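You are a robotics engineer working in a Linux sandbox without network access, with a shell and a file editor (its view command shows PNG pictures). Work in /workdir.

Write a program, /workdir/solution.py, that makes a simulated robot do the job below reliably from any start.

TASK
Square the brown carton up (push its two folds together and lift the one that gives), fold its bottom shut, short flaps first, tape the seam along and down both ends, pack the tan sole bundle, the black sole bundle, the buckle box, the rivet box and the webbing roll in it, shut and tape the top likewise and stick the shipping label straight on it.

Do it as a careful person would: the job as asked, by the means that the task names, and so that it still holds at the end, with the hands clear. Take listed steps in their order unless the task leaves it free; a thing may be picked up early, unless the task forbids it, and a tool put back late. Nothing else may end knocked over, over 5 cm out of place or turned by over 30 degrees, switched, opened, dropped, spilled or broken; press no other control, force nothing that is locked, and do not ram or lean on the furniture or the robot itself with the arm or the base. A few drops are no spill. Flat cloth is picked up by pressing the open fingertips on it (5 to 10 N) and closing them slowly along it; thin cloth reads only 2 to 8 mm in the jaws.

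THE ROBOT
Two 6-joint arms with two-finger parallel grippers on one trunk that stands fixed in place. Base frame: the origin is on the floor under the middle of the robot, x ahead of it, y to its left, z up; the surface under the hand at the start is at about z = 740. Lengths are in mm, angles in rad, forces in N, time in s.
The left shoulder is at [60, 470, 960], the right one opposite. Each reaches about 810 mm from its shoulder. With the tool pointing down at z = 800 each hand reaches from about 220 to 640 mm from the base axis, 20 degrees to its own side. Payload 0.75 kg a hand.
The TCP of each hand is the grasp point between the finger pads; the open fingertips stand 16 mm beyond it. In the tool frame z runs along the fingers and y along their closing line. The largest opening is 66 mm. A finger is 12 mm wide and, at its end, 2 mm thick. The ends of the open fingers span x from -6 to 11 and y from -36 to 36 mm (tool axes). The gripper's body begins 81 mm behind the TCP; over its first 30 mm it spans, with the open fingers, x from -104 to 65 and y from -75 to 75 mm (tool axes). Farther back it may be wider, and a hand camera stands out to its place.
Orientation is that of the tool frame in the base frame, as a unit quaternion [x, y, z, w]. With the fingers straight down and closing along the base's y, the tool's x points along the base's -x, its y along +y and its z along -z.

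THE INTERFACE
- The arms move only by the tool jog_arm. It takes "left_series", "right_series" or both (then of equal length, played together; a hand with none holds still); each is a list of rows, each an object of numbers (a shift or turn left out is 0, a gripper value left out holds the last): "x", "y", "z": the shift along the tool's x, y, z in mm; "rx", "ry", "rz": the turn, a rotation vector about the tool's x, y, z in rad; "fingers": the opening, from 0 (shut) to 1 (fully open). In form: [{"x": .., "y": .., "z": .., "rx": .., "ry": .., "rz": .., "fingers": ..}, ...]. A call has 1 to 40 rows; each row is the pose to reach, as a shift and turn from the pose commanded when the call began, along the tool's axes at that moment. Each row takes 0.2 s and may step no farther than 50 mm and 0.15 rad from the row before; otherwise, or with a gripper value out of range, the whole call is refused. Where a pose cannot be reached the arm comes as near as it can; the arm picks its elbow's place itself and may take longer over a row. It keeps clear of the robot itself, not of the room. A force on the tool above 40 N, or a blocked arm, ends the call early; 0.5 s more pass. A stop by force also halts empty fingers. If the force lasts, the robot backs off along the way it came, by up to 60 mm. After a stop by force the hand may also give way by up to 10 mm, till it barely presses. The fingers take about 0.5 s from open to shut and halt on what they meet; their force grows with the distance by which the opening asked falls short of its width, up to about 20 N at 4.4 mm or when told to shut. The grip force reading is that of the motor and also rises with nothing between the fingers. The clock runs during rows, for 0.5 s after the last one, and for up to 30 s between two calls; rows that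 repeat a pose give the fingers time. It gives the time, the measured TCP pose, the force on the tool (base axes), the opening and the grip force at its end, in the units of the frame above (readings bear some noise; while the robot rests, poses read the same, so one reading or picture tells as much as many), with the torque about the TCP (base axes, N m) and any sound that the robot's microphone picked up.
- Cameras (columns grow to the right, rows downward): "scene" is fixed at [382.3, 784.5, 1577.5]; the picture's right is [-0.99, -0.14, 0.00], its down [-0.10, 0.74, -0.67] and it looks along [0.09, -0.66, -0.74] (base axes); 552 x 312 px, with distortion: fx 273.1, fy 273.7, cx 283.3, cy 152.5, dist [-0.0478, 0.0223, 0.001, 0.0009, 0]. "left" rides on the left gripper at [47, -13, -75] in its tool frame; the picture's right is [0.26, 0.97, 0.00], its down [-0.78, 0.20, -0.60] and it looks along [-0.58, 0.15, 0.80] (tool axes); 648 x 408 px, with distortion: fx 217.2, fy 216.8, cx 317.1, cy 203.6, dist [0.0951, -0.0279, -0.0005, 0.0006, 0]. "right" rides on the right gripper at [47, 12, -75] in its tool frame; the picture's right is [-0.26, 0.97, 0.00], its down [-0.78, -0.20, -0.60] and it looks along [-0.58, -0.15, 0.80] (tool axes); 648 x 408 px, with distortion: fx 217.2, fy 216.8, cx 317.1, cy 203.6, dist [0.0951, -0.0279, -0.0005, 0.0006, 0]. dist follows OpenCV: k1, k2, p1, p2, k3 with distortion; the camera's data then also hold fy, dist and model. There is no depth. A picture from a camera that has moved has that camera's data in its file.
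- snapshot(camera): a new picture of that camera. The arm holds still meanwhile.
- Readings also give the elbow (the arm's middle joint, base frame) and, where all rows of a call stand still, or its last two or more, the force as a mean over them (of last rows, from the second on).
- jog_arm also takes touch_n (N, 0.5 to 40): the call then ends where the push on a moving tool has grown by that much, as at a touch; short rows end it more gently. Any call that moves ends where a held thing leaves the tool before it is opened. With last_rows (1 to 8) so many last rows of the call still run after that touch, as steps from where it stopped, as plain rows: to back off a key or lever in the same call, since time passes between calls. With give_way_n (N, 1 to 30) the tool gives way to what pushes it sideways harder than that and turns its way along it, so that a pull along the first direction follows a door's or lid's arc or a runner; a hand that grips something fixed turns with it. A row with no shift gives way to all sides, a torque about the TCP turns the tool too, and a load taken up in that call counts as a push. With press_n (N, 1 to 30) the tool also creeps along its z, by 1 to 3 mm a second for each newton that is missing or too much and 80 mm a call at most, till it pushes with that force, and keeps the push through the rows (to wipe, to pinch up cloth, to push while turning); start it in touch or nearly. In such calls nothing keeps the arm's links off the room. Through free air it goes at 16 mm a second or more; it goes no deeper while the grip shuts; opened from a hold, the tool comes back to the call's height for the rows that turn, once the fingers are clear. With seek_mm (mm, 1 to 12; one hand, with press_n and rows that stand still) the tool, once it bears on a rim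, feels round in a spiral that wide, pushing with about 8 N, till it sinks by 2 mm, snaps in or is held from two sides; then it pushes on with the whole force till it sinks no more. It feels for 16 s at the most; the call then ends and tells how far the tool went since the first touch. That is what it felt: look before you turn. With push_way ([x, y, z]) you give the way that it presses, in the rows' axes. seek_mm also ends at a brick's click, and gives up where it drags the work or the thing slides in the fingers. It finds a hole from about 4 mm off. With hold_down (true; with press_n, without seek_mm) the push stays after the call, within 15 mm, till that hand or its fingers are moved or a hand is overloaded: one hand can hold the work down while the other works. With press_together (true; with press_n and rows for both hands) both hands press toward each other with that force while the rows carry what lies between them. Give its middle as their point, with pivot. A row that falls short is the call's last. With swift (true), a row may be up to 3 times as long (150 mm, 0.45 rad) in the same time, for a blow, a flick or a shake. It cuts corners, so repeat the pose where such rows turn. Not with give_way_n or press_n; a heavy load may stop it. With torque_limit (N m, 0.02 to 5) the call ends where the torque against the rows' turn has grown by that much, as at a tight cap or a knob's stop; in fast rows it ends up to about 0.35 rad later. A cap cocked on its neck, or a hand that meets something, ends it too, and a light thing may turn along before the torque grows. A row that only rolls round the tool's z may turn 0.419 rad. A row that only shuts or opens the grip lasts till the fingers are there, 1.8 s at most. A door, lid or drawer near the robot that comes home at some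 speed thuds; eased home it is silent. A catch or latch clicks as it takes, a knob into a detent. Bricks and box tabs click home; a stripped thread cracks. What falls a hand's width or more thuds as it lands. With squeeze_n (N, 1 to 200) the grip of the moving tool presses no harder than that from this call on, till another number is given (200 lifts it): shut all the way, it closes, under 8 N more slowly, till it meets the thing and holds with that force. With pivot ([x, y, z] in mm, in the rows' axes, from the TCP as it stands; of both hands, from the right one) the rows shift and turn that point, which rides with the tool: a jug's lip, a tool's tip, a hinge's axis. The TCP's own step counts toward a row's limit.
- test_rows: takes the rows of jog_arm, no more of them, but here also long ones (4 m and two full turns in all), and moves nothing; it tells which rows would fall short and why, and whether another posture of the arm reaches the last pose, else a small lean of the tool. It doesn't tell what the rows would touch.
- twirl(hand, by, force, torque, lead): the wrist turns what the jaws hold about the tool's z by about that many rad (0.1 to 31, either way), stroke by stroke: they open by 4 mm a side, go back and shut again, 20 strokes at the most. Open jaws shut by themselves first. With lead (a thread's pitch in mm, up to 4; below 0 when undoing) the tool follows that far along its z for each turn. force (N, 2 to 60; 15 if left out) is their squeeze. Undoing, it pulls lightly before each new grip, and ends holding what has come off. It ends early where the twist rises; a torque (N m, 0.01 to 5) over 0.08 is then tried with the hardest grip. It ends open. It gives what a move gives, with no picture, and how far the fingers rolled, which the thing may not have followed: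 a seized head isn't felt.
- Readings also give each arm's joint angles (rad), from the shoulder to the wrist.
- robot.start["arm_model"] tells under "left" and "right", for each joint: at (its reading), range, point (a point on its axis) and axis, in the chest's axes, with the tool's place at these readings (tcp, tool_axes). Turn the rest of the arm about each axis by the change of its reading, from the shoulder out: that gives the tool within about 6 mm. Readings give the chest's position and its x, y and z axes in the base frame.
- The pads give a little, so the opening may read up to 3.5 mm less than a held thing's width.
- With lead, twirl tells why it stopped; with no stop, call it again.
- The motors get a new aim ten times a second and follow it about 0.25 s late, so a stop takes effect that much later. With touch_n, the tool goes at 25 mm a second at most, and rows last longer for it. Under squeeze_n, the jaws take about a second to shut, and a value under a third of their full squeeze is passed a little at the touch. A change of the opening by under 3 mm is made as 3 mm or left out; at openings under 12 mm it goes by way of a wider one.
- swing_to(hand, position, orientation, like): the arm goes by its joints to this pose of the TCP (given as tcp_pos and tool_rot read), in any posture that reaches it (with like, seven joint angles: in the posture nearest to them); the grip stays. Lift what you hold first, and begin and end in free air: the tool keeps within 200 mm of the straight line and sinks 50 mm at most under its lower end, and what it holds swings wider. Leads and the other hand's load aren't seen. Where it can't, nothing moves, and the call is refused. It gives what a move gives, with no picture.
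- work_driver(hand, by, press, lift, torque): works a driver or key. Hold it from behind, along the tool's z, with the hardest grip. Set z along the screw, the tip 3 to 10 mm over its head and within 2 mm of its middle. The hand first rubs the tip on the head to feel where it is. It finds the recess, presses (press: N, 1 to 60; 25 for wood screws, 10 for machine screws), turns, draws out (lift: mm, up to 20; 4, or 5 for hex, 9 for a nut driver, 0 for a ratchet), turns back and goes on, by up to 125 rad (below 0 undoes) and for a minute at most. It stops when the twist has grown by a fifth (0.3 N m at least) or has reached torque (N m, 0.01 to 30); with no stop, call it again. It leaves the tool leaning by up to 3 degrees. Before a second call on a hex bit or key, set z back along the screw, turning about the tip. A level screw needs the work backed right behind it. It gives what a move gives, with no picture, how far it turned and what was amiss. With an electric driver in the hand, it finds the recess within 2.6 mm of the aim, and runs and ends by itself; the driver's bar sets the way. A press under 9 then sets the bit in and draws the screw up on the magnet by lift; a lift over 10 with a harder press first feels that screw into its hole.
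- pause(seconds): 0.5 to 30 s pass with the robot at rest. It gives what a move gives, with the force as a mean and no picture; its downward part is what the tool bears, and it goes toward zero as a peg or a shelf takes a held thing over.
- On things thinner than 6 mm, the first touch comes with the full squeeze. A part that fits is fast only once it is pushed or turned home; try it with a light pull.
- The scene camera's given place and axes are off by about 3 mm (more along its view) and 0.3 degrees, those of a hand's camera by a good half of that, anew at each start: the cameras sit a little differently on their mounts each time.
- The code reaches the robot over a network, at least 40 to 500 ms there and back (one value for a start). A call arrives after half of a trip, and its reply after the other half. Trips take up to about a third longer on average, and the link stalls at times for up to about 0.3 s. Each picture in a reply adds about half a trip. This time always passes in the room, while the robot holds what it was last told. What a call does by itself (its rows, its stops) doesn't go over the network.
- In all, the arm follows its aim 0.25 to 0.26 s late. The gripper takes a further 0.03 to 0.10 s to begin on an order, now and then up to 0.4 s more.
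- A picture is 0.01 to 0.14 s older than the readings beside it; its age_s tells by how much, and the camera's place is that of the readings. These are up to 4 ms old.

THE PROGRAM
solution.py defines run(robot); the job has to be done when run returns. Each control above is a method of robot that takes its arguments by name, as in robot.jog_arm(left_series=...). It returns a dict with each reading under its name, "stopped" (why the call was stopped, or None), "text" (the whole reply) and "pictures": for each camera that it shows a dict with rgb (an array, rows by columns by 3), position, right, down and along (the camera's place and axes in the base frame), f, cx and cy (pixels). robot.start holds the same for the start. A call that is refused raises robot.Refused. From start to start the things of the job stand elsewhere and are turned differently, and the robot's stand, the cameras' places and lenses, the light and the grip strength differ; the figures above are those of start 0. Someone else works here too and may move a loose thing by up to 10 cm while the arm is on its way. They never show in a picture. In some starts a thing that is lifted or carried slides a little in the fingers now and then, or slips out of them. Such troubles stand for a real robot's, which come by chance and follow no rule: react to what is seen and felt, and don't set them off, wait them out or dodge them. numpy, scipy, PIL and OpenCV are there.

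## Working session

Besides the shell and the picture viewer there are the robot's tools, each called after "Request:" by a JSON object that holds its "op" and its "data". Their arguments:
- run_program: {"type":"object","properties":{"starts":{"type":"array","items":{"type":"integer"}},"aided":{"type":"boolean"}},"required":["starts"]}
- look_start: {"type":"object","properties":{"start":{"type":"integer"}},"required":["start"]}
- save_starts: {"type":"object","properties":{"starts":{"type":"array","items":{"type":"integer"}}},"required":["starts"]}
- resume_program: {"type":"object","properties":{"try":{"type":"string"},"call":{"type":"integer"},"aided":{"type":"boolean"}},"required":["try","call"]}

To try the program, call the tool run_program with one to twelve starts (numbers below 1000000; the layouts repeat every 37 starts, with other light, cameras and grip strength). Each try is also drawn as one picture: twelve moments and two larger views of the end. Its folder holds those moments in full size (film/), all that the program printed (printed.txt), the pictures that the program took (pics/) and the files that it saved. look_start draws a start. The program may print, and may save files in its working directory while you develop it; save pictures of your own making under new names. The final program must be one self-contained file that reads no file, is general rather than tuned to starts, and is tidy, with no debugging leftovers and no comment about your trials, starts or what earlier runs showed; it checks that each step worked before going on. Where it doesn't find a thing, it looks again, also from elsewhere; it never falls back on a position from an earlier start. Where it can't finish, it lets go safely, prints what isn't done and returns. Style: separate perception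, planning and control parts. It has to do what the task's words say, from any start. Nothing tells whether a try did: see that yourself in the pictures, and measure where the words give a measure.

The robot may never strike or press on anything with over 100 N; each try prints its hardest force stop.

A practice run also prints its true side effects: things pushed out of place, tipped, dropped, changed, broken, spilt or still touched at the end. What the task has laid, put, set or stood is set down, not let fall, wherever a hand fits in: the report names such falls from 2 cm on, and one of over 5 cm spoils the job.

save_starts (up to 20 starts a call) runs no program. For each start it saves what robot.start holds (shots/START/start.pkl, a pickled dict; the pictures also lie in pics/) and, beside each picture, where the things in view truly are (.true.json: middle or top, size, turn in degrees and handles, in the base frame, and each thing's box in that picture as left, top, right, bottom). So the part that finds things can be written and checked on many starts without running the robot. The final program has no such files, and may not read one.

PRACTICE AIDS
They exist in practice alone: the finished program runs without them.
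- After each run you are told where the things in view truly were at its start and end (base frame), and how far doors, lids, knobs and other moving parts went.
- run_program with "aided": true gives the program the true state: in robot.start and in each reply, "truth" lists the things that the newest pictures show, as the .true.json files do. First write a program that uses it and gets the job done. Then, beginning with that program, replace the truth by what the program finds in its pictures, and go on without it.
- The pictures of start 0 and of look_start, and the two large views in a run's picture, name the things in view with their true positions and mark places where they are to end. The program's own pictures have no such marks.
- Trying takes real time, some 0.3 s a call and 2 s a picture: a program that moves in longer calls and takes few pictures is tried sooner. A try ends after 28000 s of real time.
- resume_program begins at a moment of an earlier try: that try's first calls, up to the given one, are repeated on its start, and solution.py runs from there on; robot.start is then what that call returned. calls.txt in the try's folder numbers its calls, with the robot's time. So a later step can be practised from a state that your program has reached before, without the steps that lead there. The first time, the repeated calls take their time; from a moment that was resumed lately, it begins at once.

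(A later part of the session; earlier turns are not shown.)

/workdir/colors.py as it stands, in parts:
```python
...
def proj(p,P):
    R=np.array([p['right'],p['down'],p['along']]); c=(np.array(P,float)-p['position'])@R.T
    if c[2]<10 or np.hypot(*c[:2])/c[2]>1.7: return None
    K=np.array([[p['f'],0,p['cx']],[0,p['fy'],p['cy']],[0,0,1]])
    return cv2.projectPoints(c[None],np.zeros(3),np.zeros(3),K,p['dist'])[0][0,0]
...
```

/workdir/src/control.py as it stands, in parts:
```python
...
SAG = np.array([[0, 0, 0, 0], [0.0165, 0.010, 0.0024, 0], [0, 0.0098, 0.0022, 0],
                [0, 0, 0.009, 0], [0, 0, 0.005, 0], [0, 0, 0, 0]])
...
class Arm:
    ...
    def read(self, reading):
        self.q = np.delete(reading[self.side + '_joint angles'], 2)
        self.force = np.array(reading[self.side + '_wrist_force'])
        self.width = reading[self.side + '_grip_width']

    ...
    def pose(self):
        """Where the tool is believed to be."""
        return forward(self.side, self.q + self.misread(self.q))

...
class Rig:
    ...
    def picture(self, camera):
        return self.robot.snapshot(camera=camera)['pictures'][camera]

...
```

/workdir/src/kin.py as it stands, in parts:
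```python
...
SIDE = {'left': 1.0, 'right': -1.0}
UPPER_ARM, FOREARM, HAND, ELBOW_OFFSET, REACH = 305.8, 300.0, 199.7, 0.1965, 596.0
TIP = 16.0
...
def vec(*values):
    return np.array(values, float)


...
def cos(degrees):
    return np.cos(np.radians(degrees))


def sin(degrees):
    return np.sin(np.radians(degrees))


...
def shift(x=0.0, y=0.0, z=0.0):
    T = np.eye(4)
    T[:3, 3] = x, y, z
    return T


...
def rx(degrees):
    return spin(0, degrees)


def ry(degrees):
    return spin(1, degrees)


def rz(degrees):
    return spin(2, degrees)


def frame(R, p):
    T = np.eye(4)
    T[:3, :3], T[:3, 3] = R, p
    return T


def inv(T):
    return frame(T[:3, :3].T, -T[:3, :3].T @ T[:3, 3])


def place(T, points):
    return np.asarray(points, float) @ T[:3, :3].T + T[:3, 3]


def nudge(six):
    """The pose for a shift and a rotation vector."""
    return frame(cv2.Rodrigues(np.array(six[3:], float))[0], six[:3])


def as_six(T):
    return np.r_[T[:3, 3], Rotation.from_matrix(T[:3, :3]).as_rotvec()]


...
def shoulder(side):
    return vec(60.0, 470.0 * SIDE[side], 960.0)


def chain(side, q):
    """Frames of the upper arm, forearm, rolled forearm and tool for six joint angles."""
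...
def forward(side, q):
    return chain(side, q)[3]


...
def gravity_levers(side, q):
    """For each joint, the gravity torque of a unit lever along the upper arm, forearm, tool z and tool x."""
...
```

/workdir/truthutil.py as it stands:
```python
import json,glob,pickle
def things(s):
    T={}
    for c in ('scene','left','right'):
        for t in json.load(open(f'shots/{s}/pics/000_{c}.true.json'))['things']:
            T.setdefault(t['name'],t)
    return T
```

```bash
cd /workdir && cat > src/percept.py <<'E'


# ======================================================================
# Perception: box models fitted to outlines in the pictures
# ======================================================================

TABLE_Z = 740.0
TABLE_COLOUR = vec(134, 172, 139)
CUBE = np.array([[x, y, z] for x in (0, 1) for y in (0, 1) for z in (0, 1)], float)
CUBE_EDGES = [(a, b) for a in range(8) for b in range(a) if np.abs(CUBE[a] - CUBE[b]).sum() == 1]


def block(T, low, high):
    """The eight corners of a box that spans from low to high in the frame T."""
    return place(T, np.asarray(low) + CUBE * (np.asarray(high) - np.asarray(low)))


def ramp(value, low, high):
    return np.clip((value - low) / (high - low), 0, 1)


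def finger_solids(T, width):
    """The two fingers of a gripper at the tool pose T."""
    solids = []
    for sign in (1, -1):
        section = [(-7, 12, 0, 2.5, TIP), (-17, 32, 0, 29, -45), (-17, 32, -2, 29, -72)]
        solids.append(place(T, [(x, sign * (width / 2 + y), z)
                                for x0, x1, y0, y1, z in section for x in (x0, x1) for y in (y0, y1)]))
    return solids


def hand_solids(T, width):
    """Fingers, rail, both cameras and motor housing."""
    return finger_solids(T, width) + [block(T, (-25, -76, -112), (25, 76, -80)), block(T, (25, -35, -125), (66, 35, -72)),
                                      block(T, (-105, -30, -152), (-25, 30, -92)), block(T, (-32, -38, -205), (32, 38, -112))]


def limb_solids(side, q):
    upper, fore, wrist, _ = chain(side, q)
    return [block(upper, (-75, -50, -60), (45, 50, UPPER_ARM + 35)), block(fore, (-32, -48, -35), (32, 48, FOREARM + 30)),
            block(shift(*shoulder(side)), (-100, -100, -130), (100, 100, 0))]


class View:
    """A picture, its camera, and how strongly each pixel shows each colour."""

    def __init__(self, picture, balance=None):
        self.pose = frame(np.column_stack([picture[k] for k in ('right', 'down', 'along')]), picture['position'])
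        self.lens = np.array([[picture['f'], 0, picture['cx']], [0, picture.get('fy', picture['f']), picture['cy']], [0, 0, 1]])
        self.dist = np.array(picture.get('dist', np.zeros(5)), float)
        raw = picture['rgb'].astype(np.float32)
        self.balance = self.table_balance(raw) if balance is None else balance
        self.rgb = raw * self.balance.astype(np.float32)
        self.shape = raw.shape[:2]
        self.hidden = np.zeros(self.shape, np.uint8)
        soft = np.log(cv2.GaussianBlur(self.rgb, (0, 0), 0.7) + 6)
        self.r, self.b, self.light = soft[..., 0] - soft[..., 1], soft[..., 2] - soft[..., 1], soft[..., 1]
        self.maps = {}

    @staticmethod
    def table_balance(raw):
        """Channel gains that give the green table top its usual colour."""
        red, green, blue = cv2.GaussianBlur(raw, (0, 0), 1.5).transpose(2, 0, 1)
        table = (green > 1.12 * red) & (green > 1.1 * blue) & (green < 1.5 * red) & (green > 50)
        if table.sum() < 2000:
            return np.ones(3)
        return TABLE_COLOUR / np.median(raw[table & (green >= np.median(green[table]))], axis=0)

    def colour(self, name):
        if name not in self.maps:
            self.maps[name] = COLOURS[name](self.r, self.b, self.light).astype(np.float32)
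        return self.maps[name]

    def project(self, points, pose=None):
        """Pixels of points, and which of them lie within the lens's field."""
        local = place(inv(self.pose if pose is None else pose), points)
        x, y = (local[:, :2] / np.maximum(local[:, 2:], 1.0)).T
        radius = np.hypot(x, y)
        ahead = (local[:, 2] > 5) & (radius < 1.85)
        r2 = np.minimum(radius, 1.85) ** 2
        k1, k2, p1, p2, k3 = self.dist
        gain = 1 + r2 * (k1 + r2 * (k2 + r2 * k3))
        u = x * gain + ahead * (2 * p1 * x * y + p2 * (r2 + 2 * x * x))
        v = y * gain + ahead * (p1 * (r2 + 2 * y * y) + 2 * p2 * x * y)
        return np.column_stack([u, v]) * self.lens.diagonal()[:2] + self.lens[:2, 2], ahead

    def rays(self, pixels):
        flat = cv2.undistortPointsIter(np.array(pixels, float).reshape(-1, 1, 2), self.lens, self.dist, None, None,
                                       (cv2.TERM_CRITERIA_COUNT, 25, 0))[:, 0]
        return np.column_stack([flat, np.ones(len(flat))]) @ self.pose[:3, :3].T

    def at_height(self, pixels, z):
        rays = self.rays(pixels)
        return self.pose[:3, 3] + rays * ((z - self.pose[2, 3]) / np.minimum(rays[:, 2], -1e-3))[:, None]

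    def sample(self, image, pixels, outside=0):
        """Interpolated image values at a two-dimensional array of pixels."""
        pixels = np.clip(pixels, -50, 2000).astype(np.float32)
        return cv2.remap(image, pixels[..., 0], pixels[..., 1], cv2.INTER_LINEAR, borderValue=outside)

    def paint(self, image, solid, value):
        """Fill the outline of a convex solid."""
        pairs = CUBE_EDGES if len(solid) == 8 else [(a, b) for a in range(len(solid)) for b in range(a)]
        a, b = solid[np.array(pairs).T]
        points = (a + (b - a) * np.linspace(0, 1, 7)[:, None, None]).reshape(-1, 3)
        points = points[place(inv(self.pose), points)[:, 2] > 5]
        if len(points) > 2:
            pixels = np.clip(self.project(points)[0], -3000, 3000)
            cv2.fillConvexPoly(image, cv2.convexHull(np.round(pixels * 8).astype(np.int32)), value, shift=3)

    def hide(self, solids, margin=3):
        mask = np.zeros(self.shape, np.uint8)
        for solid in solids:
            self.paint(mask, solid, 1)
        self.hidden |= cv2.dilate(mask, np.ones((2 * margin + 1,) * 2, np.uint8))

    def outline(self, solids, spacing=7.0):
        """Points on the joint outline of some boxes, as weights of their corners, with outward normals."""
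        corners = np.concatenate(solids)
        ends = np.array([(8 * k + a, 8 * k + b) for k in range(len(solids)) for a, b in CUBE_EDGES])
        pixels = np.clip(self.project(corners)[0], -200, 900)
        counts = np.clip(np.linalg.norm(pixels[ends[:, 0]] - pixels[ends[:, 1]], axis=1) // spacing, 0, 40).astype(int)
        pairs = np.repeat(ends, counts, axis=0)
        if not len(pairs):
            return pairs, np.zeros(0), np.zeros((0, 2))
        share = np.concatenate([(np.arange(n) + 0.5) / n for n in counts if n])
        (here, ahead), (on, _) = (self.project(along_edges(corners, pairs, share + d)) for d in (0, 0.002))
        normal = (on - here)[:, ::-1] * [1, -1]
        normal /= np.linalg.norm(normal, axis=1, keepdims=True) + 1e-9
        covered = np.zeros(self.shape, np.uint8)
        for solid in solids:
            self.paint(covered, solid, 255)
        sides = self.sample(covered, here[:, None] + normal[:, None] * vec(-2, 2)[:, None]).astype(float)
        normal *= np.sign(sides[:, 0] - sides[:, 1])[:, None]
        keep = (ahead & (np.abs(sides[:, 0] - sides[:, 1]) > 200)
                & (self.sample(self.hidden, here[:, None], 1)[:, 0] == 0))
        outermost = keep.copy()
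        for k in np.flatnonzero(keep):
            gap = (here[keep] - here[k])
            outward = gap @ normal[k]
            beside = np.abs(gap @ (normal[k, ::-1] * [1, -1])) < spacing
            outermost[k] = not np.any(beside & (outward > 0.05) & (outward < 4) & (normal[keep] @ normal[k] > 0.99)
                                      & np.any(pairs[keep] != pairs[k], axis=1))
        return pairs[outermost], share[outermost], normal[outermost]

    def find_steps(self, colour, pixels, normal, reach):
        """Where the colour ends along each normal, and whether that step is clear."""
        side = max(3, min(int(reach) // 2, 8))
        steps = np.arange(-reach - side, reach + side + 1)
        line = pixels[:, None] + normal[:, None] * steps[:, None]
        seen = self.sample(self.hidden, line, 1) == 0
        level = np.cumsum(np.pad((self.sample(self.colour(colour), line) - 0.5) * seen, ((0, 0), (1, 0))), axis=1)
        cut = np.arange(side, len(steps) - side + 1)
        contrast = (2 * level[:, cut] - level[:, cut - side] - level[:, cut + side]) / side
        best = (contrast - 0.25 * ((steps[cut] - 0.5) / reach) ** 2).argmax(axis=1)
        rough = pixels + normal * (steps[cut][best] - 0.5)[:, None]
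        strip = self.sample(self.rgb, rough[:, None] + normal[:, None] * np.arange(-3, 3.1, 0.5)[:, None])
        inner, outer = strip[:, :2].mean(axis=1), strip[:, -2:].mean(axis=1)
        step = inner - outer
        mix = np.einsum('nkc,nc->nk', strip[:, 2:-2] - outer[:, None], step) / ((step ** 2).sum(axis=1)[:, None] + 1)
        fine = np.clip((np.clip(mix, -0.2, 1.2) - 0.5).sum(axis=1) * 0.5, -1.5, 1.5)
        return rough + normal * fine[:, None], contrast[np.arange(len(best)), best] > 0.6


COLOURS = {
    'card': lambda r, b, light: ramp(r - b, 0.16, 0.3) * ramp(r, -0.06, 0.03) * ramp(r, 0.55, 0.42),
    'board': lambda r, b, light: 1 - ramp(np.minimum(-r, -b), 0.04, 0.13),
    'table': lambda r, b, light: ramp(np.minimum(-r, -b), 0.04, 0.13),
}


def along_edges(corners, pairs, share):
    return corners[pairs[:, 0]] + (corners[pairs[:, 1]] - corners[pairs[:, 0]]) * share[:, None]


def fit(views, model, guess, spread, reaches, cameras=None):
    """Adjust parameters until the model's outlines lie on the colour steps in the views.

    `model(p)` lists (colour, boxes); `cameras(p)`, if given, lists the views' poses.  Returns the
    parameters and, for each view and part, how many outline points were looked at and how many agree."""
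    guess = np.array(guess, float)
    p = guess.copy()
    for reach in reaches:
        parts, marks = model(p), []
        for v, view in enumerate(views):
            view.pose = cameras(p)[v] if cameras else view.pose
            for k, (colour, solids) in enumerate(parts):
                pairs, share, normal = view.outline(solids)
                if len(pairs):
                    pixels = view.project(along_edges(np.concatenate(solids), pairs, share))[0]
                    found, clear = view.find_steps(colour, pixels, normal, reach)
                    marks.append((v, k, len(pairs), pairs[clear], share[clear], normal[clear], found[clear]))

        def misses(p):
            corners = [np.concatenate(solids) for _, solids in model(p)]
            poses = cameras(p) if cameras else [None] * len(views)
            return [((views[v].project(along_edges(corners[k], pairs, share), poses[v])[0] - found) * normal).sum(axis=1)
                    for v, k, _, pairs, share, normal, found in marks] + [np.zeros(0)]

        for _ in range(2):
            miss = np.concatenate(misses(p))
            slopes = np.column_stack([(np.concatenate(misses(p + d)) - miss) * 100 for d in np.diag(spread) / 100])
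            move, scale = np.zeros(len(p)), max(0.7, reach / 6)
            for _ in range(8):
                weight = 0.2 / (1 + ((miss + slopes @ move) / scale) ** 2) ** 2 / scale ** 2
                move = -np.linalg.solve(slopes.T @ (slopes * weight[:, None]) + np.eye(len(p)),
                                        slopes.T @ (weight * miss) + (p - guess) / spread)
            p = p + move * spread
    tally = np.zeros((len(views), len(parts), 2))
    for (v, k, count, *_), miss in zip(marks, misses(p)):
        tally[v, k] = count, (np.abs(miss) < 1.5).sum()
    for v, view in enumerate(views):
        view.pose = cameras(p)[v] if cameras else view.pose
    return p, tally


# The carton's frame: origin under the middle of its front wall's outside; x from the bottom to the top
# opening, y along that wall towards the fold it shares with the left wall, z into the tube.
CARD, LENGTH, WIDTH, HEIGHT, FLAP = 3.5, 220.0, 160.0, 101.0, 80.0


def carton_plates(shear, flaps=None):
    """Walls and flaps by name; shear is 90 for a square tube, a flap's angle is 90 when it is shut."""
    side = vec(0, -WIDTH * cos(shear), WIDTH * sin(shear))
    walls = {'front': (shift(y=-LENGTH / 2, z=CARD), LENGTH),
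             'left': (shift(y=LENGTH / 2, z=CARD) @ rx(180 - shear), WIDTH),
             'back': (shift(*(side + vec(0, LENGTH / 2, CARD))) @ rx(180), LENGTH),
             'right': (shift(*(side + vec(0, -LENGTH / 2, CARD))) @ rx(-shear), WIDTH)}
    plates = {}
    for name, (T, span) in walls.items():
        half = HEIGHT / 2 - (CARD if span == WIDTH else 0)
        plates[name] = block(T, (-half, 0, -CARD), (half, span, 0))
        for end, sign in (('bottom', -1), ('top', 1)):
            hinge = T @ shift(x=sign * half) @ ry(-sign * (flaps or {}).get((end, name), 0.0))
            plates[end, name] = block(hinge, (0, 2, -CARD), (sign * FLAP, span - 2, 0))
    return plates
E
cat > vlib.py <<'E'
import pickle,numpy as np,cv2,sys,glob
for f in ('kin','percept'): exec(compile(open(f'/workdir/src/{f}.py').read(),f'/workdir/src/{f}.py','exec'))
np.set_printoptions(precision=1,suppress=True,linewidth=200)
def load(run):
    """pictures of a run with the readings before them"""
    log=pickle.load(open(f'/workdir/runs/{run}/log.pkl','rb')); out=[]; last=None; truth={}
    for e in log:
        r=e['reply']; truth=dict(truth,**{t['name']:t for t in r.get('truth',[])})
        if 'left_joint angles' in r: last=r
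        for c,p in e['cams'].items():
            p=dict(p,rgb=cv2.imread(f'/workdir/runs/{run}/p{e["n"]:03d}_{c}.png')[:,:,::-1])
            out.append(dict(n=e['n'],cam=c,pic=p,reading=last,truth=truth,arms=e['arms'],q={h:np.delete(last[h+'_joint angles'],2) for h in SIDE},w={h:last[h+'_grip_width'] for h in SIDE}))
    return out
def mkview(s):
    v=View(s['pic'])
    for h in SIDE:
        T=forward(h,s['q'][h])
        if h==s['cam']: v.hide(finger_solids(T,s['w'][h]))
        else: v.hide(hand_solids(T,s['w'][h])+limb_solids(h,s['q'][h]))
    return v
def draw(v,parts,scale=1,wire=False):
    im=np.clip(v.rgb,0,255).astype(np.uint8)[:,:,::-1].copy(); im[v.hidden>0]=im[v.hidden>0]//2+np.uint8([40,0,0])
    im=cv2.resize(im,None,fx=scale,fy=scale,interpolation=cv2.INTER_CUBIC)
    for c,solids in parts:
        if wire:
            pairs=np.array([(8*k+a,8*k+b) for k in range(len(solids)) for a,b in CUBE_EDGES]); share=np.tile(np.linspace(0,1,25),len(pairs)); pairs=np.repeat(pairs,25,0)
        else: pairs,share,normal=v.outline(solids)
        if not len(pairs): continue
        px,ok=v.project(along_edges(np.concatenate(solids),pairs,share))
        for u in px[ok]: cv2.circle(im,tuple(np.round((u+.5)*scale-.5).astype(int).tolist()),0 if wire else 1,(255,0,255),-1)
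    return im
def tile(ims,cols,path):
    H=max(i.shape[0] for i in ims);W=max(i.shape[1] for i in ims); M=np.zeros(((len(ims)+cols-1)//cols*H,cols*W,3),np.uint8)
    for k,i in enumerate(ims): M[k//cols*H:k//cols*H+i.shape[0],k%cols*W:k%cols*W+i.shape[1]]=i
    cv2.imwrite(path,M)
E
cat > cal1.py <<'E'
from vlib import *
import time
run=sys.argv[1]; S=load(run); T=S[-1]['truth']
def flat(t,z=740): return shift(t['centre'][0],t['centre'][1],z)@rz(t['yaw'])
B1=flat(T['sample board']); B2=flat(T['tape and label board'])
c=(np.array(T['brown carton front bottom flap']['centre'])+T['brown carton front top flap']['centre'])/2
C=shift(c[0],c[1],740)@rz(T['brown carton inside']['yaw']+90)
pl=list(carton_plates(2).values())
parts=[('board',[block(B1,(-120,-150,0),(120,150,9))]),('board',[block(B2,(-140,-170,0),(140,170,9))]),('card',[place(C,s) for s in pl])]
ims=[];out=[]
for s in S:
    v=mkview(s); P0=v.pose.copy(); h=s['cam']
    Tt=forward(h,s['q'][h]) if h!='scene' else P0
    mount=inv(Tt)@P0
    def cams(p): return [shift(*p[:3])@frame(nudge(np.r_[0,0,0,np.radians(p[3:])])[:3,:3]@Tt[:3,:3],Tt[:3,3])@mount]
    t0=time.time()
    p,t=fit([v],lambda p:parts,np.zeros(6),vec(10,10,10,4,4,4),(30,24,16,10,6,4,3),cams)
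    print(s['n'],h[0],p,t[0].ravel().astype(int),np.round(s['q'][h],1) if h!='scene' else '')
    out.append(dict(s,pic=None,p=p,t=t[0],pose=v.pose,read=P0))
    ims.append(draw(v,parts))
pickle.dump(out,open(f'v/cal_{run}.pkl','wb'))
tile([ims[k] for k in (0,1,2,5,12,30)],2,'v/a.png')
E
time python3 cal1.py 016_start1
```

```text
Traceback (most recent call last):
  File "/workdir/cal1.py", line 3, in <module>
    run=sys.argv[1]; S=load(run); T=S[-1]['truth']
                       ~~~~^^^^^
  File "/workdir/vlib.py", line 10, in load
    for c,p in e['cams'].items():
               ~^^^^^^^^
KeyError: 'cams'

real	0m0.507s
user	0m0.646s
sys	0m0.048s
```

View /workdir/v/a.png

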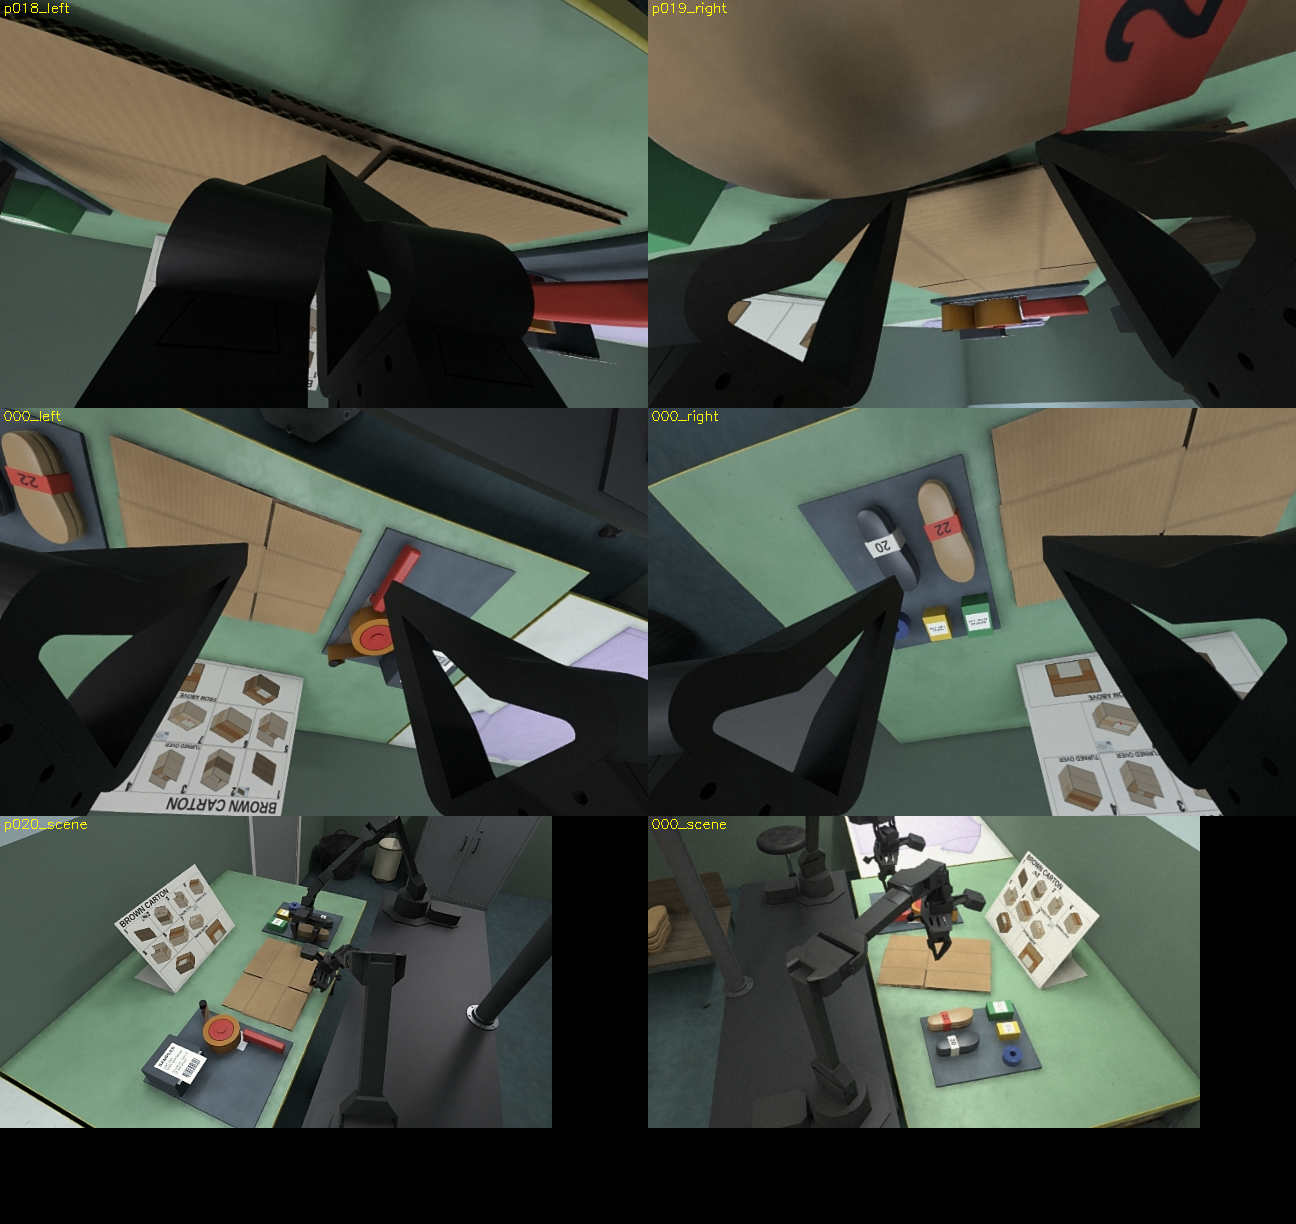

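```bash
cd /workdir && sed -i "s/e\['cams'\].items()/r['cams'].items()/" vlib.py && time python3 cal1.py 016_start1
```

```text
0 s [ 2.   0.3 -1.   0.4  0.5 -0.4] [11  8 55 45 38 36] 
0 r [ 0.4  1.7 -2.4  0.4 -0.6 -0.5] [66 62  0  0 37 34] [0.7 0.1 1.5 0.  1.5 0.7]
0 l [ 0.8  0.6 -0.4  0.1 -0.2  4.3] [19 18 52 49 70 64] [1.  0.2 1.2 0.  1.7 1. ]
3 l [-0.9  0.2 -0.1  0.7  0.6  4.1] [ 1  0 61 41 43 32] [ 0.4  0.5  1.2  0.2  1.6 -0.1]
5 l [-0.8 -1.  -0.2 -3.6  0.8  2.7] [10  8  0  0 38 30] [ 1.2  0.6  1.4 -1.   0.8  0.6]
7 l [-2.3 -1.5 -0.1 -1.   2.4  3.3] [17  9 38 32 53 31] [ 0.1 -0.1  2.   0.8  1.  -0.2]
9 l [-2.5 -1.3  1.5 -2.5 -1.9  3. ] [ 2  1 40 27 35 29] [ 0.8  0.2  1.9 -0.9  1.1 -0.2]
11 l [-1.2 -0.9 -2.5 -0.8  1.8  3.6] [ 0  0 34 30 79 77] [0.7 0.4 1.5 0.3 0.6 1.5]
13 l [ 2.2 -0.   0.5 -1.5  1.7  4.1] [28 24 10  3 90 83] [ 0.9  0.2  1.6 -0.1  1.   0. ]
15 l [-2.1  0.3 -3.6 -0.4  2.   3.1] [ 0  0 53 37 62 50] [ 0.1 -0.2  2.5  1.   0.8  0.9]
17 l [-1.3 -1.5 -0.8 -0.3 -0.6  4.2] [ 0  0 73 50 23 16] [ 0.5 -0.   1.9 -0.1  1.1  1.2]
19 l [-4.1 -1.  -1.7  1.8  0.9  3.7] [ 7  5 39 36 70 64] [0.5 0.7 1.1 0.5 1.5 1.1]
21 l [-1.4 -0.6 -2.9  0.3  0.5  4.4] [ 0  0 46 32 74 72] [0.7 0.6 0.9 0.1 1.5 1.8]
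23 l [-4.6 -0.4 -0.8 -1.3  2.   3.4] [26 21  0  0 34 28] [0.7 0.5 1.3 0.4 0.7 0.8]
25 l [-1.2 -2.4 -0.2  1.7  0.4  4.2] [ 0  0 92 80 67 46] [ 0.3  0.3  1.5  0.2  1.5 -0.1]
27 l [ 1.  -2.8 -0.8 -0.4 -1.   4.1] [ 0  0 74 47 39 20] [ 0.5  0.2  1.4 -0.3  1.5 -0.5]
29 l [ 1.3  2.4 -0.7 -2.   1.4  3.6] [32 20 10  4 72 66] [ 0.9  0.   2.  -0.2  0.7 -0.4]
31 l [-0.7 -2.  -0.6 -0.5  1.1  3.9] [ 0  0 75 54 45 30] [ 0.3 -0.2  2.   0.3  1.   0.8]
33 l [ 0.5 -1.9 -2.6 -0.6  0.7  4.3] [ 0  0 50 36 78 77] [ 0.8  0.5  1.  -0.1  1.3  1.6]
35 l [-2.5  0.7 -1.6 -0.2 -0.5  4.2] [26 17 67 55 68 63] [ 0.6  0.3  1.3  0.   1.5 -0.6]
37 l [ 1.4 -0.1 -2.2 -0.3  0.6  4.5] [ 0  0 58 47 66 64] [ 1.   0.5  1.2 -0.1  1.2  2.4]
39 l [ 0.4 -0.9 -2.3 -1.8 -0.7  4. ] [ 0  0 61 47 62 55] [ 1.1  0.4  1.4 -0.6  1.2  2.9]
41 l [-2.1 -1.7 -0.9  1.4  2.4  3.2] [ 0  0 50 47 55 49] [0.3 0.2 1.8 0.8 1.2 1.2]
43 l [-1.2  0.  -2.4 -1.2  0.8  4.1] [35 25 36 27 77 56] [ 0.6  0.1  1.7  0.1  1.  -1.1]
45 l [-5.1 -0.5 -1.1 -1.5  0.1  4. ] [12  8 41 35 56 48] [ 0.7  0.1  1.8 -0.1  0.9  0.8]
49 r [ 1.7  4.6 -0.7  1.1 -0.1 -1. ] [ 0  0 42 34 68 65] [ 0.6  0.6  1.   0.6  1.4 -1.1]
51 r [-0.9  0.3 -1.6  0.5  0.1 -0.3] [45 39  0  0 65 63] [ 1.   0.4  1.1 -0.1  1.5  1.9]
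53 r [-0.2 -2.9 -0.7  1.3  0.1 -0.2] [27 25 32 16 70 65] [ 1.1  0.3  1.4 -0.2  1.   1.4]
55 r [-0.1  1.  -2.   0.3  0.  -0.4] [57 48  0  0 58 53] [ 0.9  0.3  1.3 -0.1  1.4  1.7]
57 r [ 1.7 -3.1 -2.4 -0.1  0.1 -1.9] [40 32 21 17 68 65] [0.7 0.2 2.  1.1 0.4 0.7]
59 r [ 0.3  6.5 -0.9  1.2  0.2 -0.5] [ 0  0 49 39 70 68] [ 1.2  0.5  1.2 -0.3  1.1 -0.5]
61 r [-1.  -0.3 -0.9  0.1 -0.4 -1. ] [54 51  0  0 52 35] [ 0.5 -0.1  2.1  0.3  0.6  1.6]
63 r [-0.6  0.5 -1.2  0.3 -0.7 -0.1] [75 66  0  0  8  4] [ 0.6  0.3  1.4 -0.3  1.4  1.1]
65 r [ 2.6 -2.4 -1.   0.6 -0.  -1. ] [33 23 35 23 74 72] [0.6 0.3 1.6 0.6 1.2 0.9]
67 r [ 2.7 -4.8 -2.5  1.1 -0.2 -1.1] [ 9  8 43 27 81 73] [0.6 0.2 1.7 0.6 0.8 0.5]
69 r [-1.8  1.3  1.7  0.9 -0.2 -0.2] [57 46 27 27 59 57] [ 1.   0.1  1.6 -0.2  1.   0.7]
71 r [ 2.8  1.3 -0.1  0.5 -0.3 -0.6] [58 51  0  0 18 11] [ 0.6  0.2  1.7 -0.3  1.2  0.7]
73 r [-1.  -0.2 -0.5  0.7 -0.1 -0.3] [68 59  0  0 49 46] [ 1.   0.3  1.7 -0.3  1.2  1.4]
75 r [-1.4  3.1 -1.3 -0.1 -0.6 -0.6] [58 56  0  0 10  4] [ 0.5 -0.1  1.8 -0.   1.4  1.5]
77 r [ 6.  -6.2 -5.6  0.5 -0.3 -0.7] [ 9  8 46 25 66 61] [ 0.5  0.   2.2  1.2  0.6 -0.6]
79 r [ 0.4 -1.6 -0.6  0.2 -0.3 -1.1] [92 85  0  0 68 39] [0.3 0.4 1.4 0.6 1.2 0.7]
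81 r [ 0.9 -0.6 -0.1  0.8 -0.4 -0.5] [86 80  0  0 40 34] [ 0.7  0.3  1.5 -0.   1.4  0.7]
83 r [-1.6  1.  -0.3  0.3 -0.5 -0.4] [66 60  0  0 31 22] [ 0.7  0.3  1.6 -0.2  1.2  1.4]
85 r [-0.   4.9 -1.4  0.7 -0.3 -0.4] [57 46 16 12 65 63] [ 1.1  0.3  1.5 -0.3  1.2  0.3]
87 r [-1.7 -0.3 -2.2  0.5 -0.4 -0.7] [62 52  0  0 65 59] [0.7 0.  1.8 0.  0.8 1.6]
89 r [-1.5 -0.6 -0.9  0.5 -0.6 -0.6] [66 60  0  0 58 53] [0.6 0.5 1.  0.2 1.7 1.1]
91 r [-4.9 -1.4 -0.9  0.8 -0.9 -0.5] [36 29  0  0 74 72] [0.8 0.9 0.6 0.1 1.2 1.7]
93 s [ 1.3 -1.5 -1.8  0.3  0.5 -0.2] [20 16 44 36  0  0] 
real	0m6.773s
user	0m6.782s
sys	0m0.164s
```

View /workdir/v/a.png

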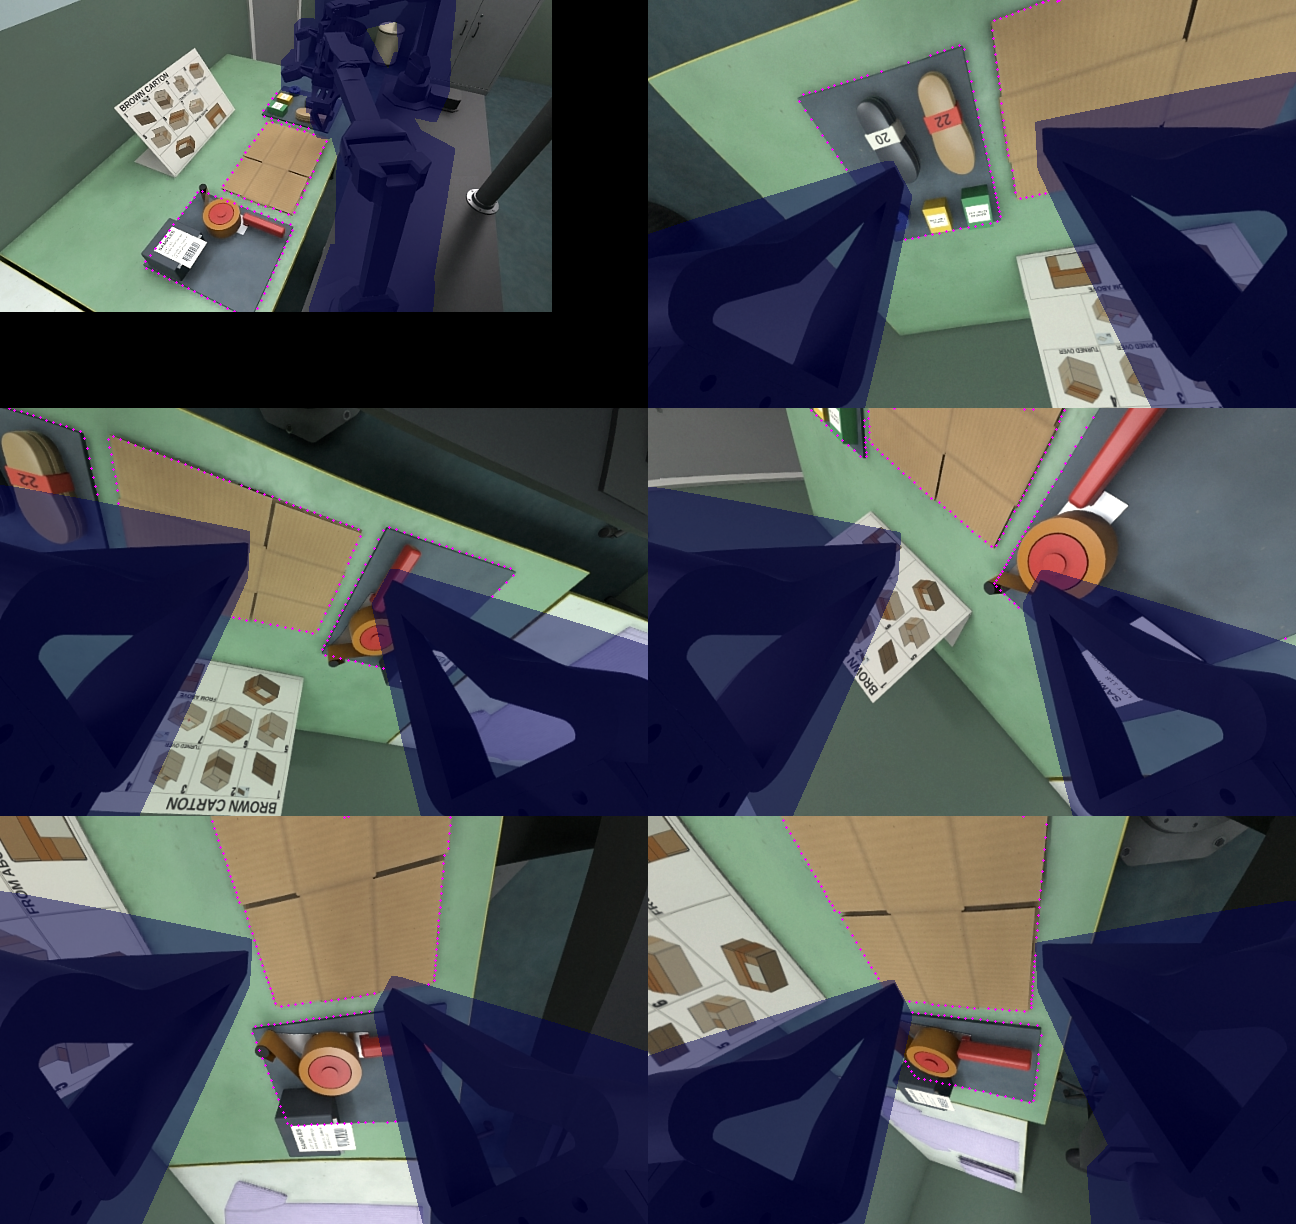

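```bash
cd /workdir && python3 - <<'E'
import re
s=open('src/percept.py').read()
s=s.replace("section = [(-7, 12, 0, 2.5, TIP), (-17, 32, 0, 29, -45), (-17, 32, -2, 29, -72)]","section = [(-6, 11, 0, 2, TIP), (-16, 22, 0, 24, -42), (-16, 30, 0, 28, -62), (-16, 30, 0, 28, -72)]")
open('src/percept.py','w').write(s)
E
cat > cal2.py <<'E'
from vlib import *
exec(open('src/control.py').read())
run=sys.argv[1]; S=load(run); T=S[-1]['truth']
def flat(t,z=740): return shift(t['centre'][0],t['centre'][1],z)@rz(t['yaw'])
B1=flat(T['sample board']); B2=flat(T['tape and label board'])
c=(np.array(T['brown carton front bottom flap']['centre'])+T['brown carton front top flap']['centre'])/2
C=shift(c[0],c[1],740)@rz(T['brown carton inside']['yaw']+90)
pl=list(carton_plates(2).values())
def mv(p): return shift(p[0],p[1])@rz(p[2])
def model(p):
    Cc=C@mv(p[6:9])@np.diag([1+p[9]/131,1+p[10]/190,1,1])
    return [('board',[block(B1@mv(p[0:3]),(-120-p[11],-150-p[11],0),(120+p[11],150+p[11],9))]),('board',[block(B2@mv(p[3:6]),(-140-p[11],-170-p[11],0),(140+p[11],170+p[11],9))]),('board',[place(Cc,s) for s in pl])]
S=[s for s in S if s['cam']!='scene']; V=[mkview(s) for s in S]
for s,v in zip(S,V):
    h=s['cam']; q=s['q'][h]; s['mount']=inv(forward(h,q))@v.pose; s['sag']=(SAG*gravity_levers(h,q)).sum(1)
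    s['way']=s['arms'][h]['way'] if s['arms'] else np.zeros(6)
print('mount',as_six(S[2]['mount'])[:3],as_six(S[5]['mount'])[:3],as_six(S[0]['mount'])[:3])
def cams(p):
    out=[]
    for s in S:
        h=s['cam']; a=p[12:36] if h=='left' else p[36:60]
        dq=np.radians(a[:6])+a[12:18]*s['sag']+np.radians(a[18:24])*np.tanh(s['sag']/np.array([1,.002,.002,.001,.001,1]))
        out.append(forward(h,s['q'][h]+dq)@s['mount']@nudge(np.r_[a[6:9],np.radians(a[9:12])]))
    return out
for name,k1,k2 in (('offsets',1e-5,1e-5),('flex',1,1e-5),('play',1e-5,1)):
    arm=np.r_[[1,1,1,1,1,5],[1.5]*3,[.2]*3,[k1]*6,[k2]*6]
    p,t=fit(V,model,np.zeros(60),np.r_[[.4,.4,.3]*3,2,2,1,arm,arm],(24,12,6,3,3),cams)
    np.set_printoptions(precision=2)
    print(name,t.sum(0).ravel(),p[:12])
    for a in (p[12:36],p[36:]): print('  off',a[:6],'mount',a[6:12],'flex',a[12:18],'play',a[18:])
    P=cams(p); e=[]
    for s,v,P0 in zip(S,V,P):
        Tt=P0@inv(s['mount']); parts=model(p)
        pp,tt=fit([v],lambda _:parts,np.zeros(6),vec(3,3,3,1,1,1),(4,3),lambda x:[shift(*x[:3])@frame(nudge(np.r_[0,0,0,np.radians(x[3:])])[:3,:3]@Tt[:3,:3],Tt[:3,3])@s['mount']])
        e.append(pp)
    print('  resid',np.std(e,0))
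E
time python3 cal2.py 016_start1; python3 cal2.py 016_start2
```

```text
mount [ 46.4 -12.6 -75.7] [ 47.2 -11.8 -75. ] [ 47.   11.5 -75.1]
offsets [1411. 1203. 1490. 1133. 2751. 2362.] [-0.51  0.23  0.07  0.16 -0.15  0.1   0.69 -0.06  0.06  1.27 -0.25 -0.29]
  off [ 0.02  0.16 -0.2  -0.03  0.17  4.48] mount [-0.34 -0.31  0.15 -0.19 -0.04 -0.03] flex [ 0.  0. -0.  0. -0.  0.] play [ 0.  0. -0.  0. -0.  0.]
  off [-0.09 -0.12  0.34  0.59 -0.9   0.34] mount [-1.34  1.75  0.76 -0.24 -0.02  0.  ] flex [ 0.  0. -0. -0. -0.  0.] play [ 0. -0.  0.  0. -0.  0.]
  resid [0.35 0.52 0.39 0.08 0.08 0.07]
flex [1398. 1205. 1487. 1134. 2749. 2358.] [-0.29  0.22  0.09  0.09 -0.21  0.1   0.55 -0.07  0.06  1.28 -0.18 -0.24]
  off [ 0.02  0.04 -0.16 -0.03  0.16  4.48] mount [-0.38 -0.51  0.35 -0.2  -0.04 -0.03] flex [0.   0.04 0.03 0.15 0.05 0.  ] play [ 0.  0. -0.  0.  0.  0.]
  off [-0.09 -0.3   0.44  0.6  -0.91  0.35] mount [-1.08  2.12  0.53 -0.23 -0.06 -0.04] flex [ 0.    0.18 -0.1  -0.11 -0.57  0.  ] play [ 0. -0.  0.  0. -0.  0.]
  resid [0.33 0.52 0.38 0.07 0.07 0.08]
play [1402. 1206. 1497. 1140. 2751. 2354.] [-0.39  0.18  0.07  0.07 -0.15  0.1   0.64 -0.03  0.06  1.26 -0.27 -0.22]
  off [ 0.02  0.08 -0.1  -0.03  0.18  4.48] mount [-0.37 -0.35  0.13 -0.2  -0.03 -0.03] flex [ 0.  0.  0.  0. -0.  0.] play [ 0.    0.08 -0.1   0.01 -0.    0.  ]
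  off [-0.1   0.    0.13  0.61 -0.83  0.35] mount [-1.37  2.2   0.1  -0.24 -0.01  0.01] flex [ 0.  0.  0. -0. -0.  0.] play [ 0.    0.    0.13 -0.02 -0.1   0.  ]
  resid [0.32 0.52 0.38 0.07 0.07 0.07]
mount [ 47.1 -12.8 -76.2] [ 46.9 -12.7 -75.9] [ 47.8  11.9 -74.5]
offsets [1491. 1189. 1469. 1092. 2821. 2373.] [-0.55  0.21  0.02  0.32  0.53  0.12  0.99  0.03  0.22  0.97 -0.62 -0.4 ]
  off [ 0.54 -0.11  0.38 -0.91 -1.75 -1.59] mount [ 0.33 -0.31 -2.39 -0.02  0.01  0.01] flex [ 0.  0. -0.  0. -0.  0.] play [ 0. -0.  0.  0. -0.  0.]
  off [-0.08 -0.25  0.22  0.84 -0.88  4.56] mount [-1.46 -1.63  1.38 -0.11  0.09  0.11] flex [ 0.  0. -0.  0. -0.  0.] play [ 0. -0.  0.  0. -0.  0.]
  resid [0.53 0.61 0.55 0.11 0.11 0.08]
flex [1481. 1193. 1473. 1101. 2818. 2383.] [-0.37 -0.01 -0.    0.14  0.5   0.1   0.85  0.1   0.22  1.08 -0.52 -0.4 ]
  off [ 0.56 -0.58  0.48 -0.95 -1.79 -1.57] mount [ 0.13 -0.32 -2.02  0.02  0.02  0.02] flex [ 0.    0.29  0.14  0.18 -0.28  0.  ] play [ 0. -0.  0.  0.  0.  0.]
  off [-0.07 -0.48  0.55  0.86 -0.85  4.58] mount [-1.4  -1.4   1.91 -0.07  0.07  0.1 ] flex [ 0.    0.08 -0.41  0.4  -0.19  0.  ] play [ 0. -0.  0.  0. -0.  0.]
  resid [0.53 0.62 0.46 0.1  0.1  0.08]
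play [1494. 1203. 1469. 1098. 2811. 2372.] [-0.29  0.07  0.    0.22  0.48  0.13  0.91  0.05  0.24  1.11 -0.51 -0.3 ]
  off [ 0.57 -0.03  0.16 -0.94 -1.7  -1.53] mount [ 0.09 -0.07 -2.55 -0.03  0.04  0.03] flex [ 0.  0.  0.  0. -0.  0.] play [ 0.   -0.02  0.17  0.   -0.07  0.  ]
  off [-0.08 -0.13  0.1   0.84 -0.81  4.57] mount [-1.6  -1.11  1.22 -0.08  0.09  0.11] flex [ 0.  0. -0.  0.  0.  0.] play [ 0.   -0.13  0.1   0.05 -0.08  0.  ]
  resid [0.58 0.59 0.52 0.1  0.11 0.08]
real	0m34.236s
user	0m37.263s
sys	0m0.486s
```

```bash
cd /workdir
cat > lay.py <<'E'
from vlib import *
import truthutil
for s in range(37):
    T=truthutil.things(s); d=pickle.load(open(f'shots/{s}/start.pkl','rb'))
    def c(n): return np.array(T[n]['centre'][:2]) if n in T else None
    yaw=T['brown carton inside']['yaw']+90; top=np.array(T['brown carton inside']['top'])
    mid=place(shift(*top)@rz(yaw),(45,-80,0))[:2]
    f=lambda n:(f"{c(n)[0]:.0f},{c(n)[1]:.0f},{T[n]['yaw']:.0f}" if n in T else '-')
    print(s,f'C {mid[0]:.0f},{mid[1]:.0f},{yaw:.0f}','tan',f('tan sole bundle'),'roll',f('webbing roll'),'gun',f('red tape gun'),'lab',f('shipping label'),'cam',(d['pictures']['scene']['position']/10).round().astype(int))
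E
python3 lay.py
```

```text
0 C 401,67,-4 tan 565,-374,83 roll 453,-200,80 gun 455,356,-2 lab 532,503,-92 cam [ 38  78 158]
1 C 440,20,0 tan 405,-250,-87 roll 545,-403,-90 gun - lab 525,460,-90 cam [ 14  68 155]
2 C 442,13,7 tan 402,-246,-85 roll 547,-394,-88 gun 438,310,-4 lab 519,455,-94 cam [ -5 -83 232]
3 C 440,-27,-9 tan 402,-287,-89 roll 535,-446,-92 gun - lab 525,410,-90 cam [ 47 -79 154]
4 C 498,21,2 tan 456,-230,-85 roll 602,-377,-88 gun 494,308,-2 lab 571,454,-92 cam [ 24  74 148]
5 C 422,-30,-16 tan 433,-285,-100 roll 534,-466,-103 gun - lab 525,410,-90 cam [  18 -111  159]
6 C 428,46,69 tan 393,-234,-91 roll 523,-396,-94 gun - lab 494,457,-92 cam [ 14 -96 172]
7 C 410,70,-2 tan 364,-173,-88 roll 503,-328,-91 gun 454,360,0 lab 525,510,-90 cam [ 60  89 138]
8 C 422,11,-7 tan 493,-246,-94 roll 614,-415,-97 gun 507,312,-1 lab 582,460,-91 cam [ 20 103 176]
9 C 485,80,-10 tan 438,-178,-95 roll 556,-348,-98 gun 454,360,0 lab 525,510,-90 cam [-41  99 205]
10 C 422,21,3 tan 428,-230,-96 roll 543,-403,-99 gun - lab 516,463,-87 cam [ 24 -84 171]
11 C 360,14,-3 tan 387,-232,-91 roll 516,-395,-94 gun - lab 490,457,-91 cam [ 28  78 150]
12 C 405,-24,-2 tan 370,-340,-66 roll 556,-434,-69 gun - lab 493,410,-88 cam [  6  68 147]
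13 C 422,-18,-3 tan 393,-295,-79 roll 553,-427,-82 gun 455,262,-2 lab 532,409,-92 cam [  5 -53 161]
14 C 442,119,-1 tan 403,-127,-87 roll 542,-281,-90 gun 473,408,-2 lab 550,555,-92 cam [ 44  91 148]
15 C 442,20,7 tan 352,-251,-78 roll 515,-379,-81 gun - lab 495,457,-90 cam [ 15  74 149]
16 C 482,68,8 tan 471,-191,-80 roll 629,-325,-83 gun 504,360,0 lab 575,510,-90 cam [ 30  79 155]
17 C 474,-21,-6 tan 491,-268,-91 roll 621,-430,-94 gun 493,257,1 lab 561,408,-89 cam [ 31 -99 207]
18 C 491,65,-10 tan 514,-185,-93 roll 637,-353,-96 gun 553,361,0 lab 625,510,-90 cam [ 37 -88 169]
19 C 369,-76,-1 tan 345,-328,-83 roll 495,-472,-86 gun 411,206,-1 lab 485,354,-91 cam [ 46  63 155]
20 C 382,-32,3 tan 359,-280,-82 roll 512,-420,-85 gun 427,262,-2 lab 503,410,-92 cam [ 16 -72 148]
21 C 383,48,-4 tan 424,-239,-78 roll 587,-367,-81 gun - lab 526,506,-89 cam [-57  93 202]
22 C 475,-19,-6 tan 381,-439,-4 roll 549,-317,-7 gun - lab 575,410,-90 cam [ 32  61 160]
23 C 474,81,5 tan 405,-199,-87 roll 545,-352,-90 gun 454,360,0 lab 525,510,-90 cam [ 36  86 146]
24 C 458,-54,3 tan 475,-300,-83 roll 625,-444,-86 gun 504,260,0 lab 575,410,-90 cam [ 51  59 166]
25 C 448,19,16 tan 393,-244,-83 roll 544,-386,-86 gun - lab 521,457,-91 cam [ 36  82 143]
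26 C 473,15,10 tan 446,-253,-74 roll 616,-371,-77 gun 504,310,0 lab 575,460,-90 cam [ 26  76 156]
27 C 468,13,-3 tan 479,-243,-95 roll 596,-414,-98 gun - lab 595,449,-96 cam [ 35  68 160]
28 C 440,70,0 tan 426,-172,-84 roll 574,-318,-87 gun 455,356,4 lab 517,510,-86 cam [ 50  93 137]
29 C 387,32,1 tan 419,-218,-86 roll 561,-369,-89 gun - lab 525,460,-90 cam [ 11 -57 155]
30 C 416,-71,4 tan 404,-336,-91 roll 533,-498,-94 gun 454,210,0 lab 525,360,-90 cam [ 23  62 154]
31 C 368,-110,1 tan 357,-346,-87 roll 497,-500,-90 gun 419,209,2 lab 486,360,-88 cam [   4 -133  200]
32 C 440,-80,0 tan 405,-350,-87 roll 545,-503,-90 gun 454,210,0 lab 525,360,-90 cam [ 16  63 150]
33 C 390,54,-6 tan 408,-193,-87 roll - gun 490,360,5 lab 549,515,-85 cam [  6  74 157]
34 C 428,-32,-1 tan 387,-279,-87 roll 526,-433,-90 gun 417,257,-2 lab 493,405,-92 cam [  11 -130  199]
35 C 479,-65,-6 tan 405,-327,-85 roll 549,-477,-88 gun - lab 525,360,-90 cam [ 21  47 166]
36 C 440,20,0 tan 427,-234,-79 roll 587,-366,-82 gun 457,312,-5 lab 541,454,-95 cam [ 22  79 144]
```

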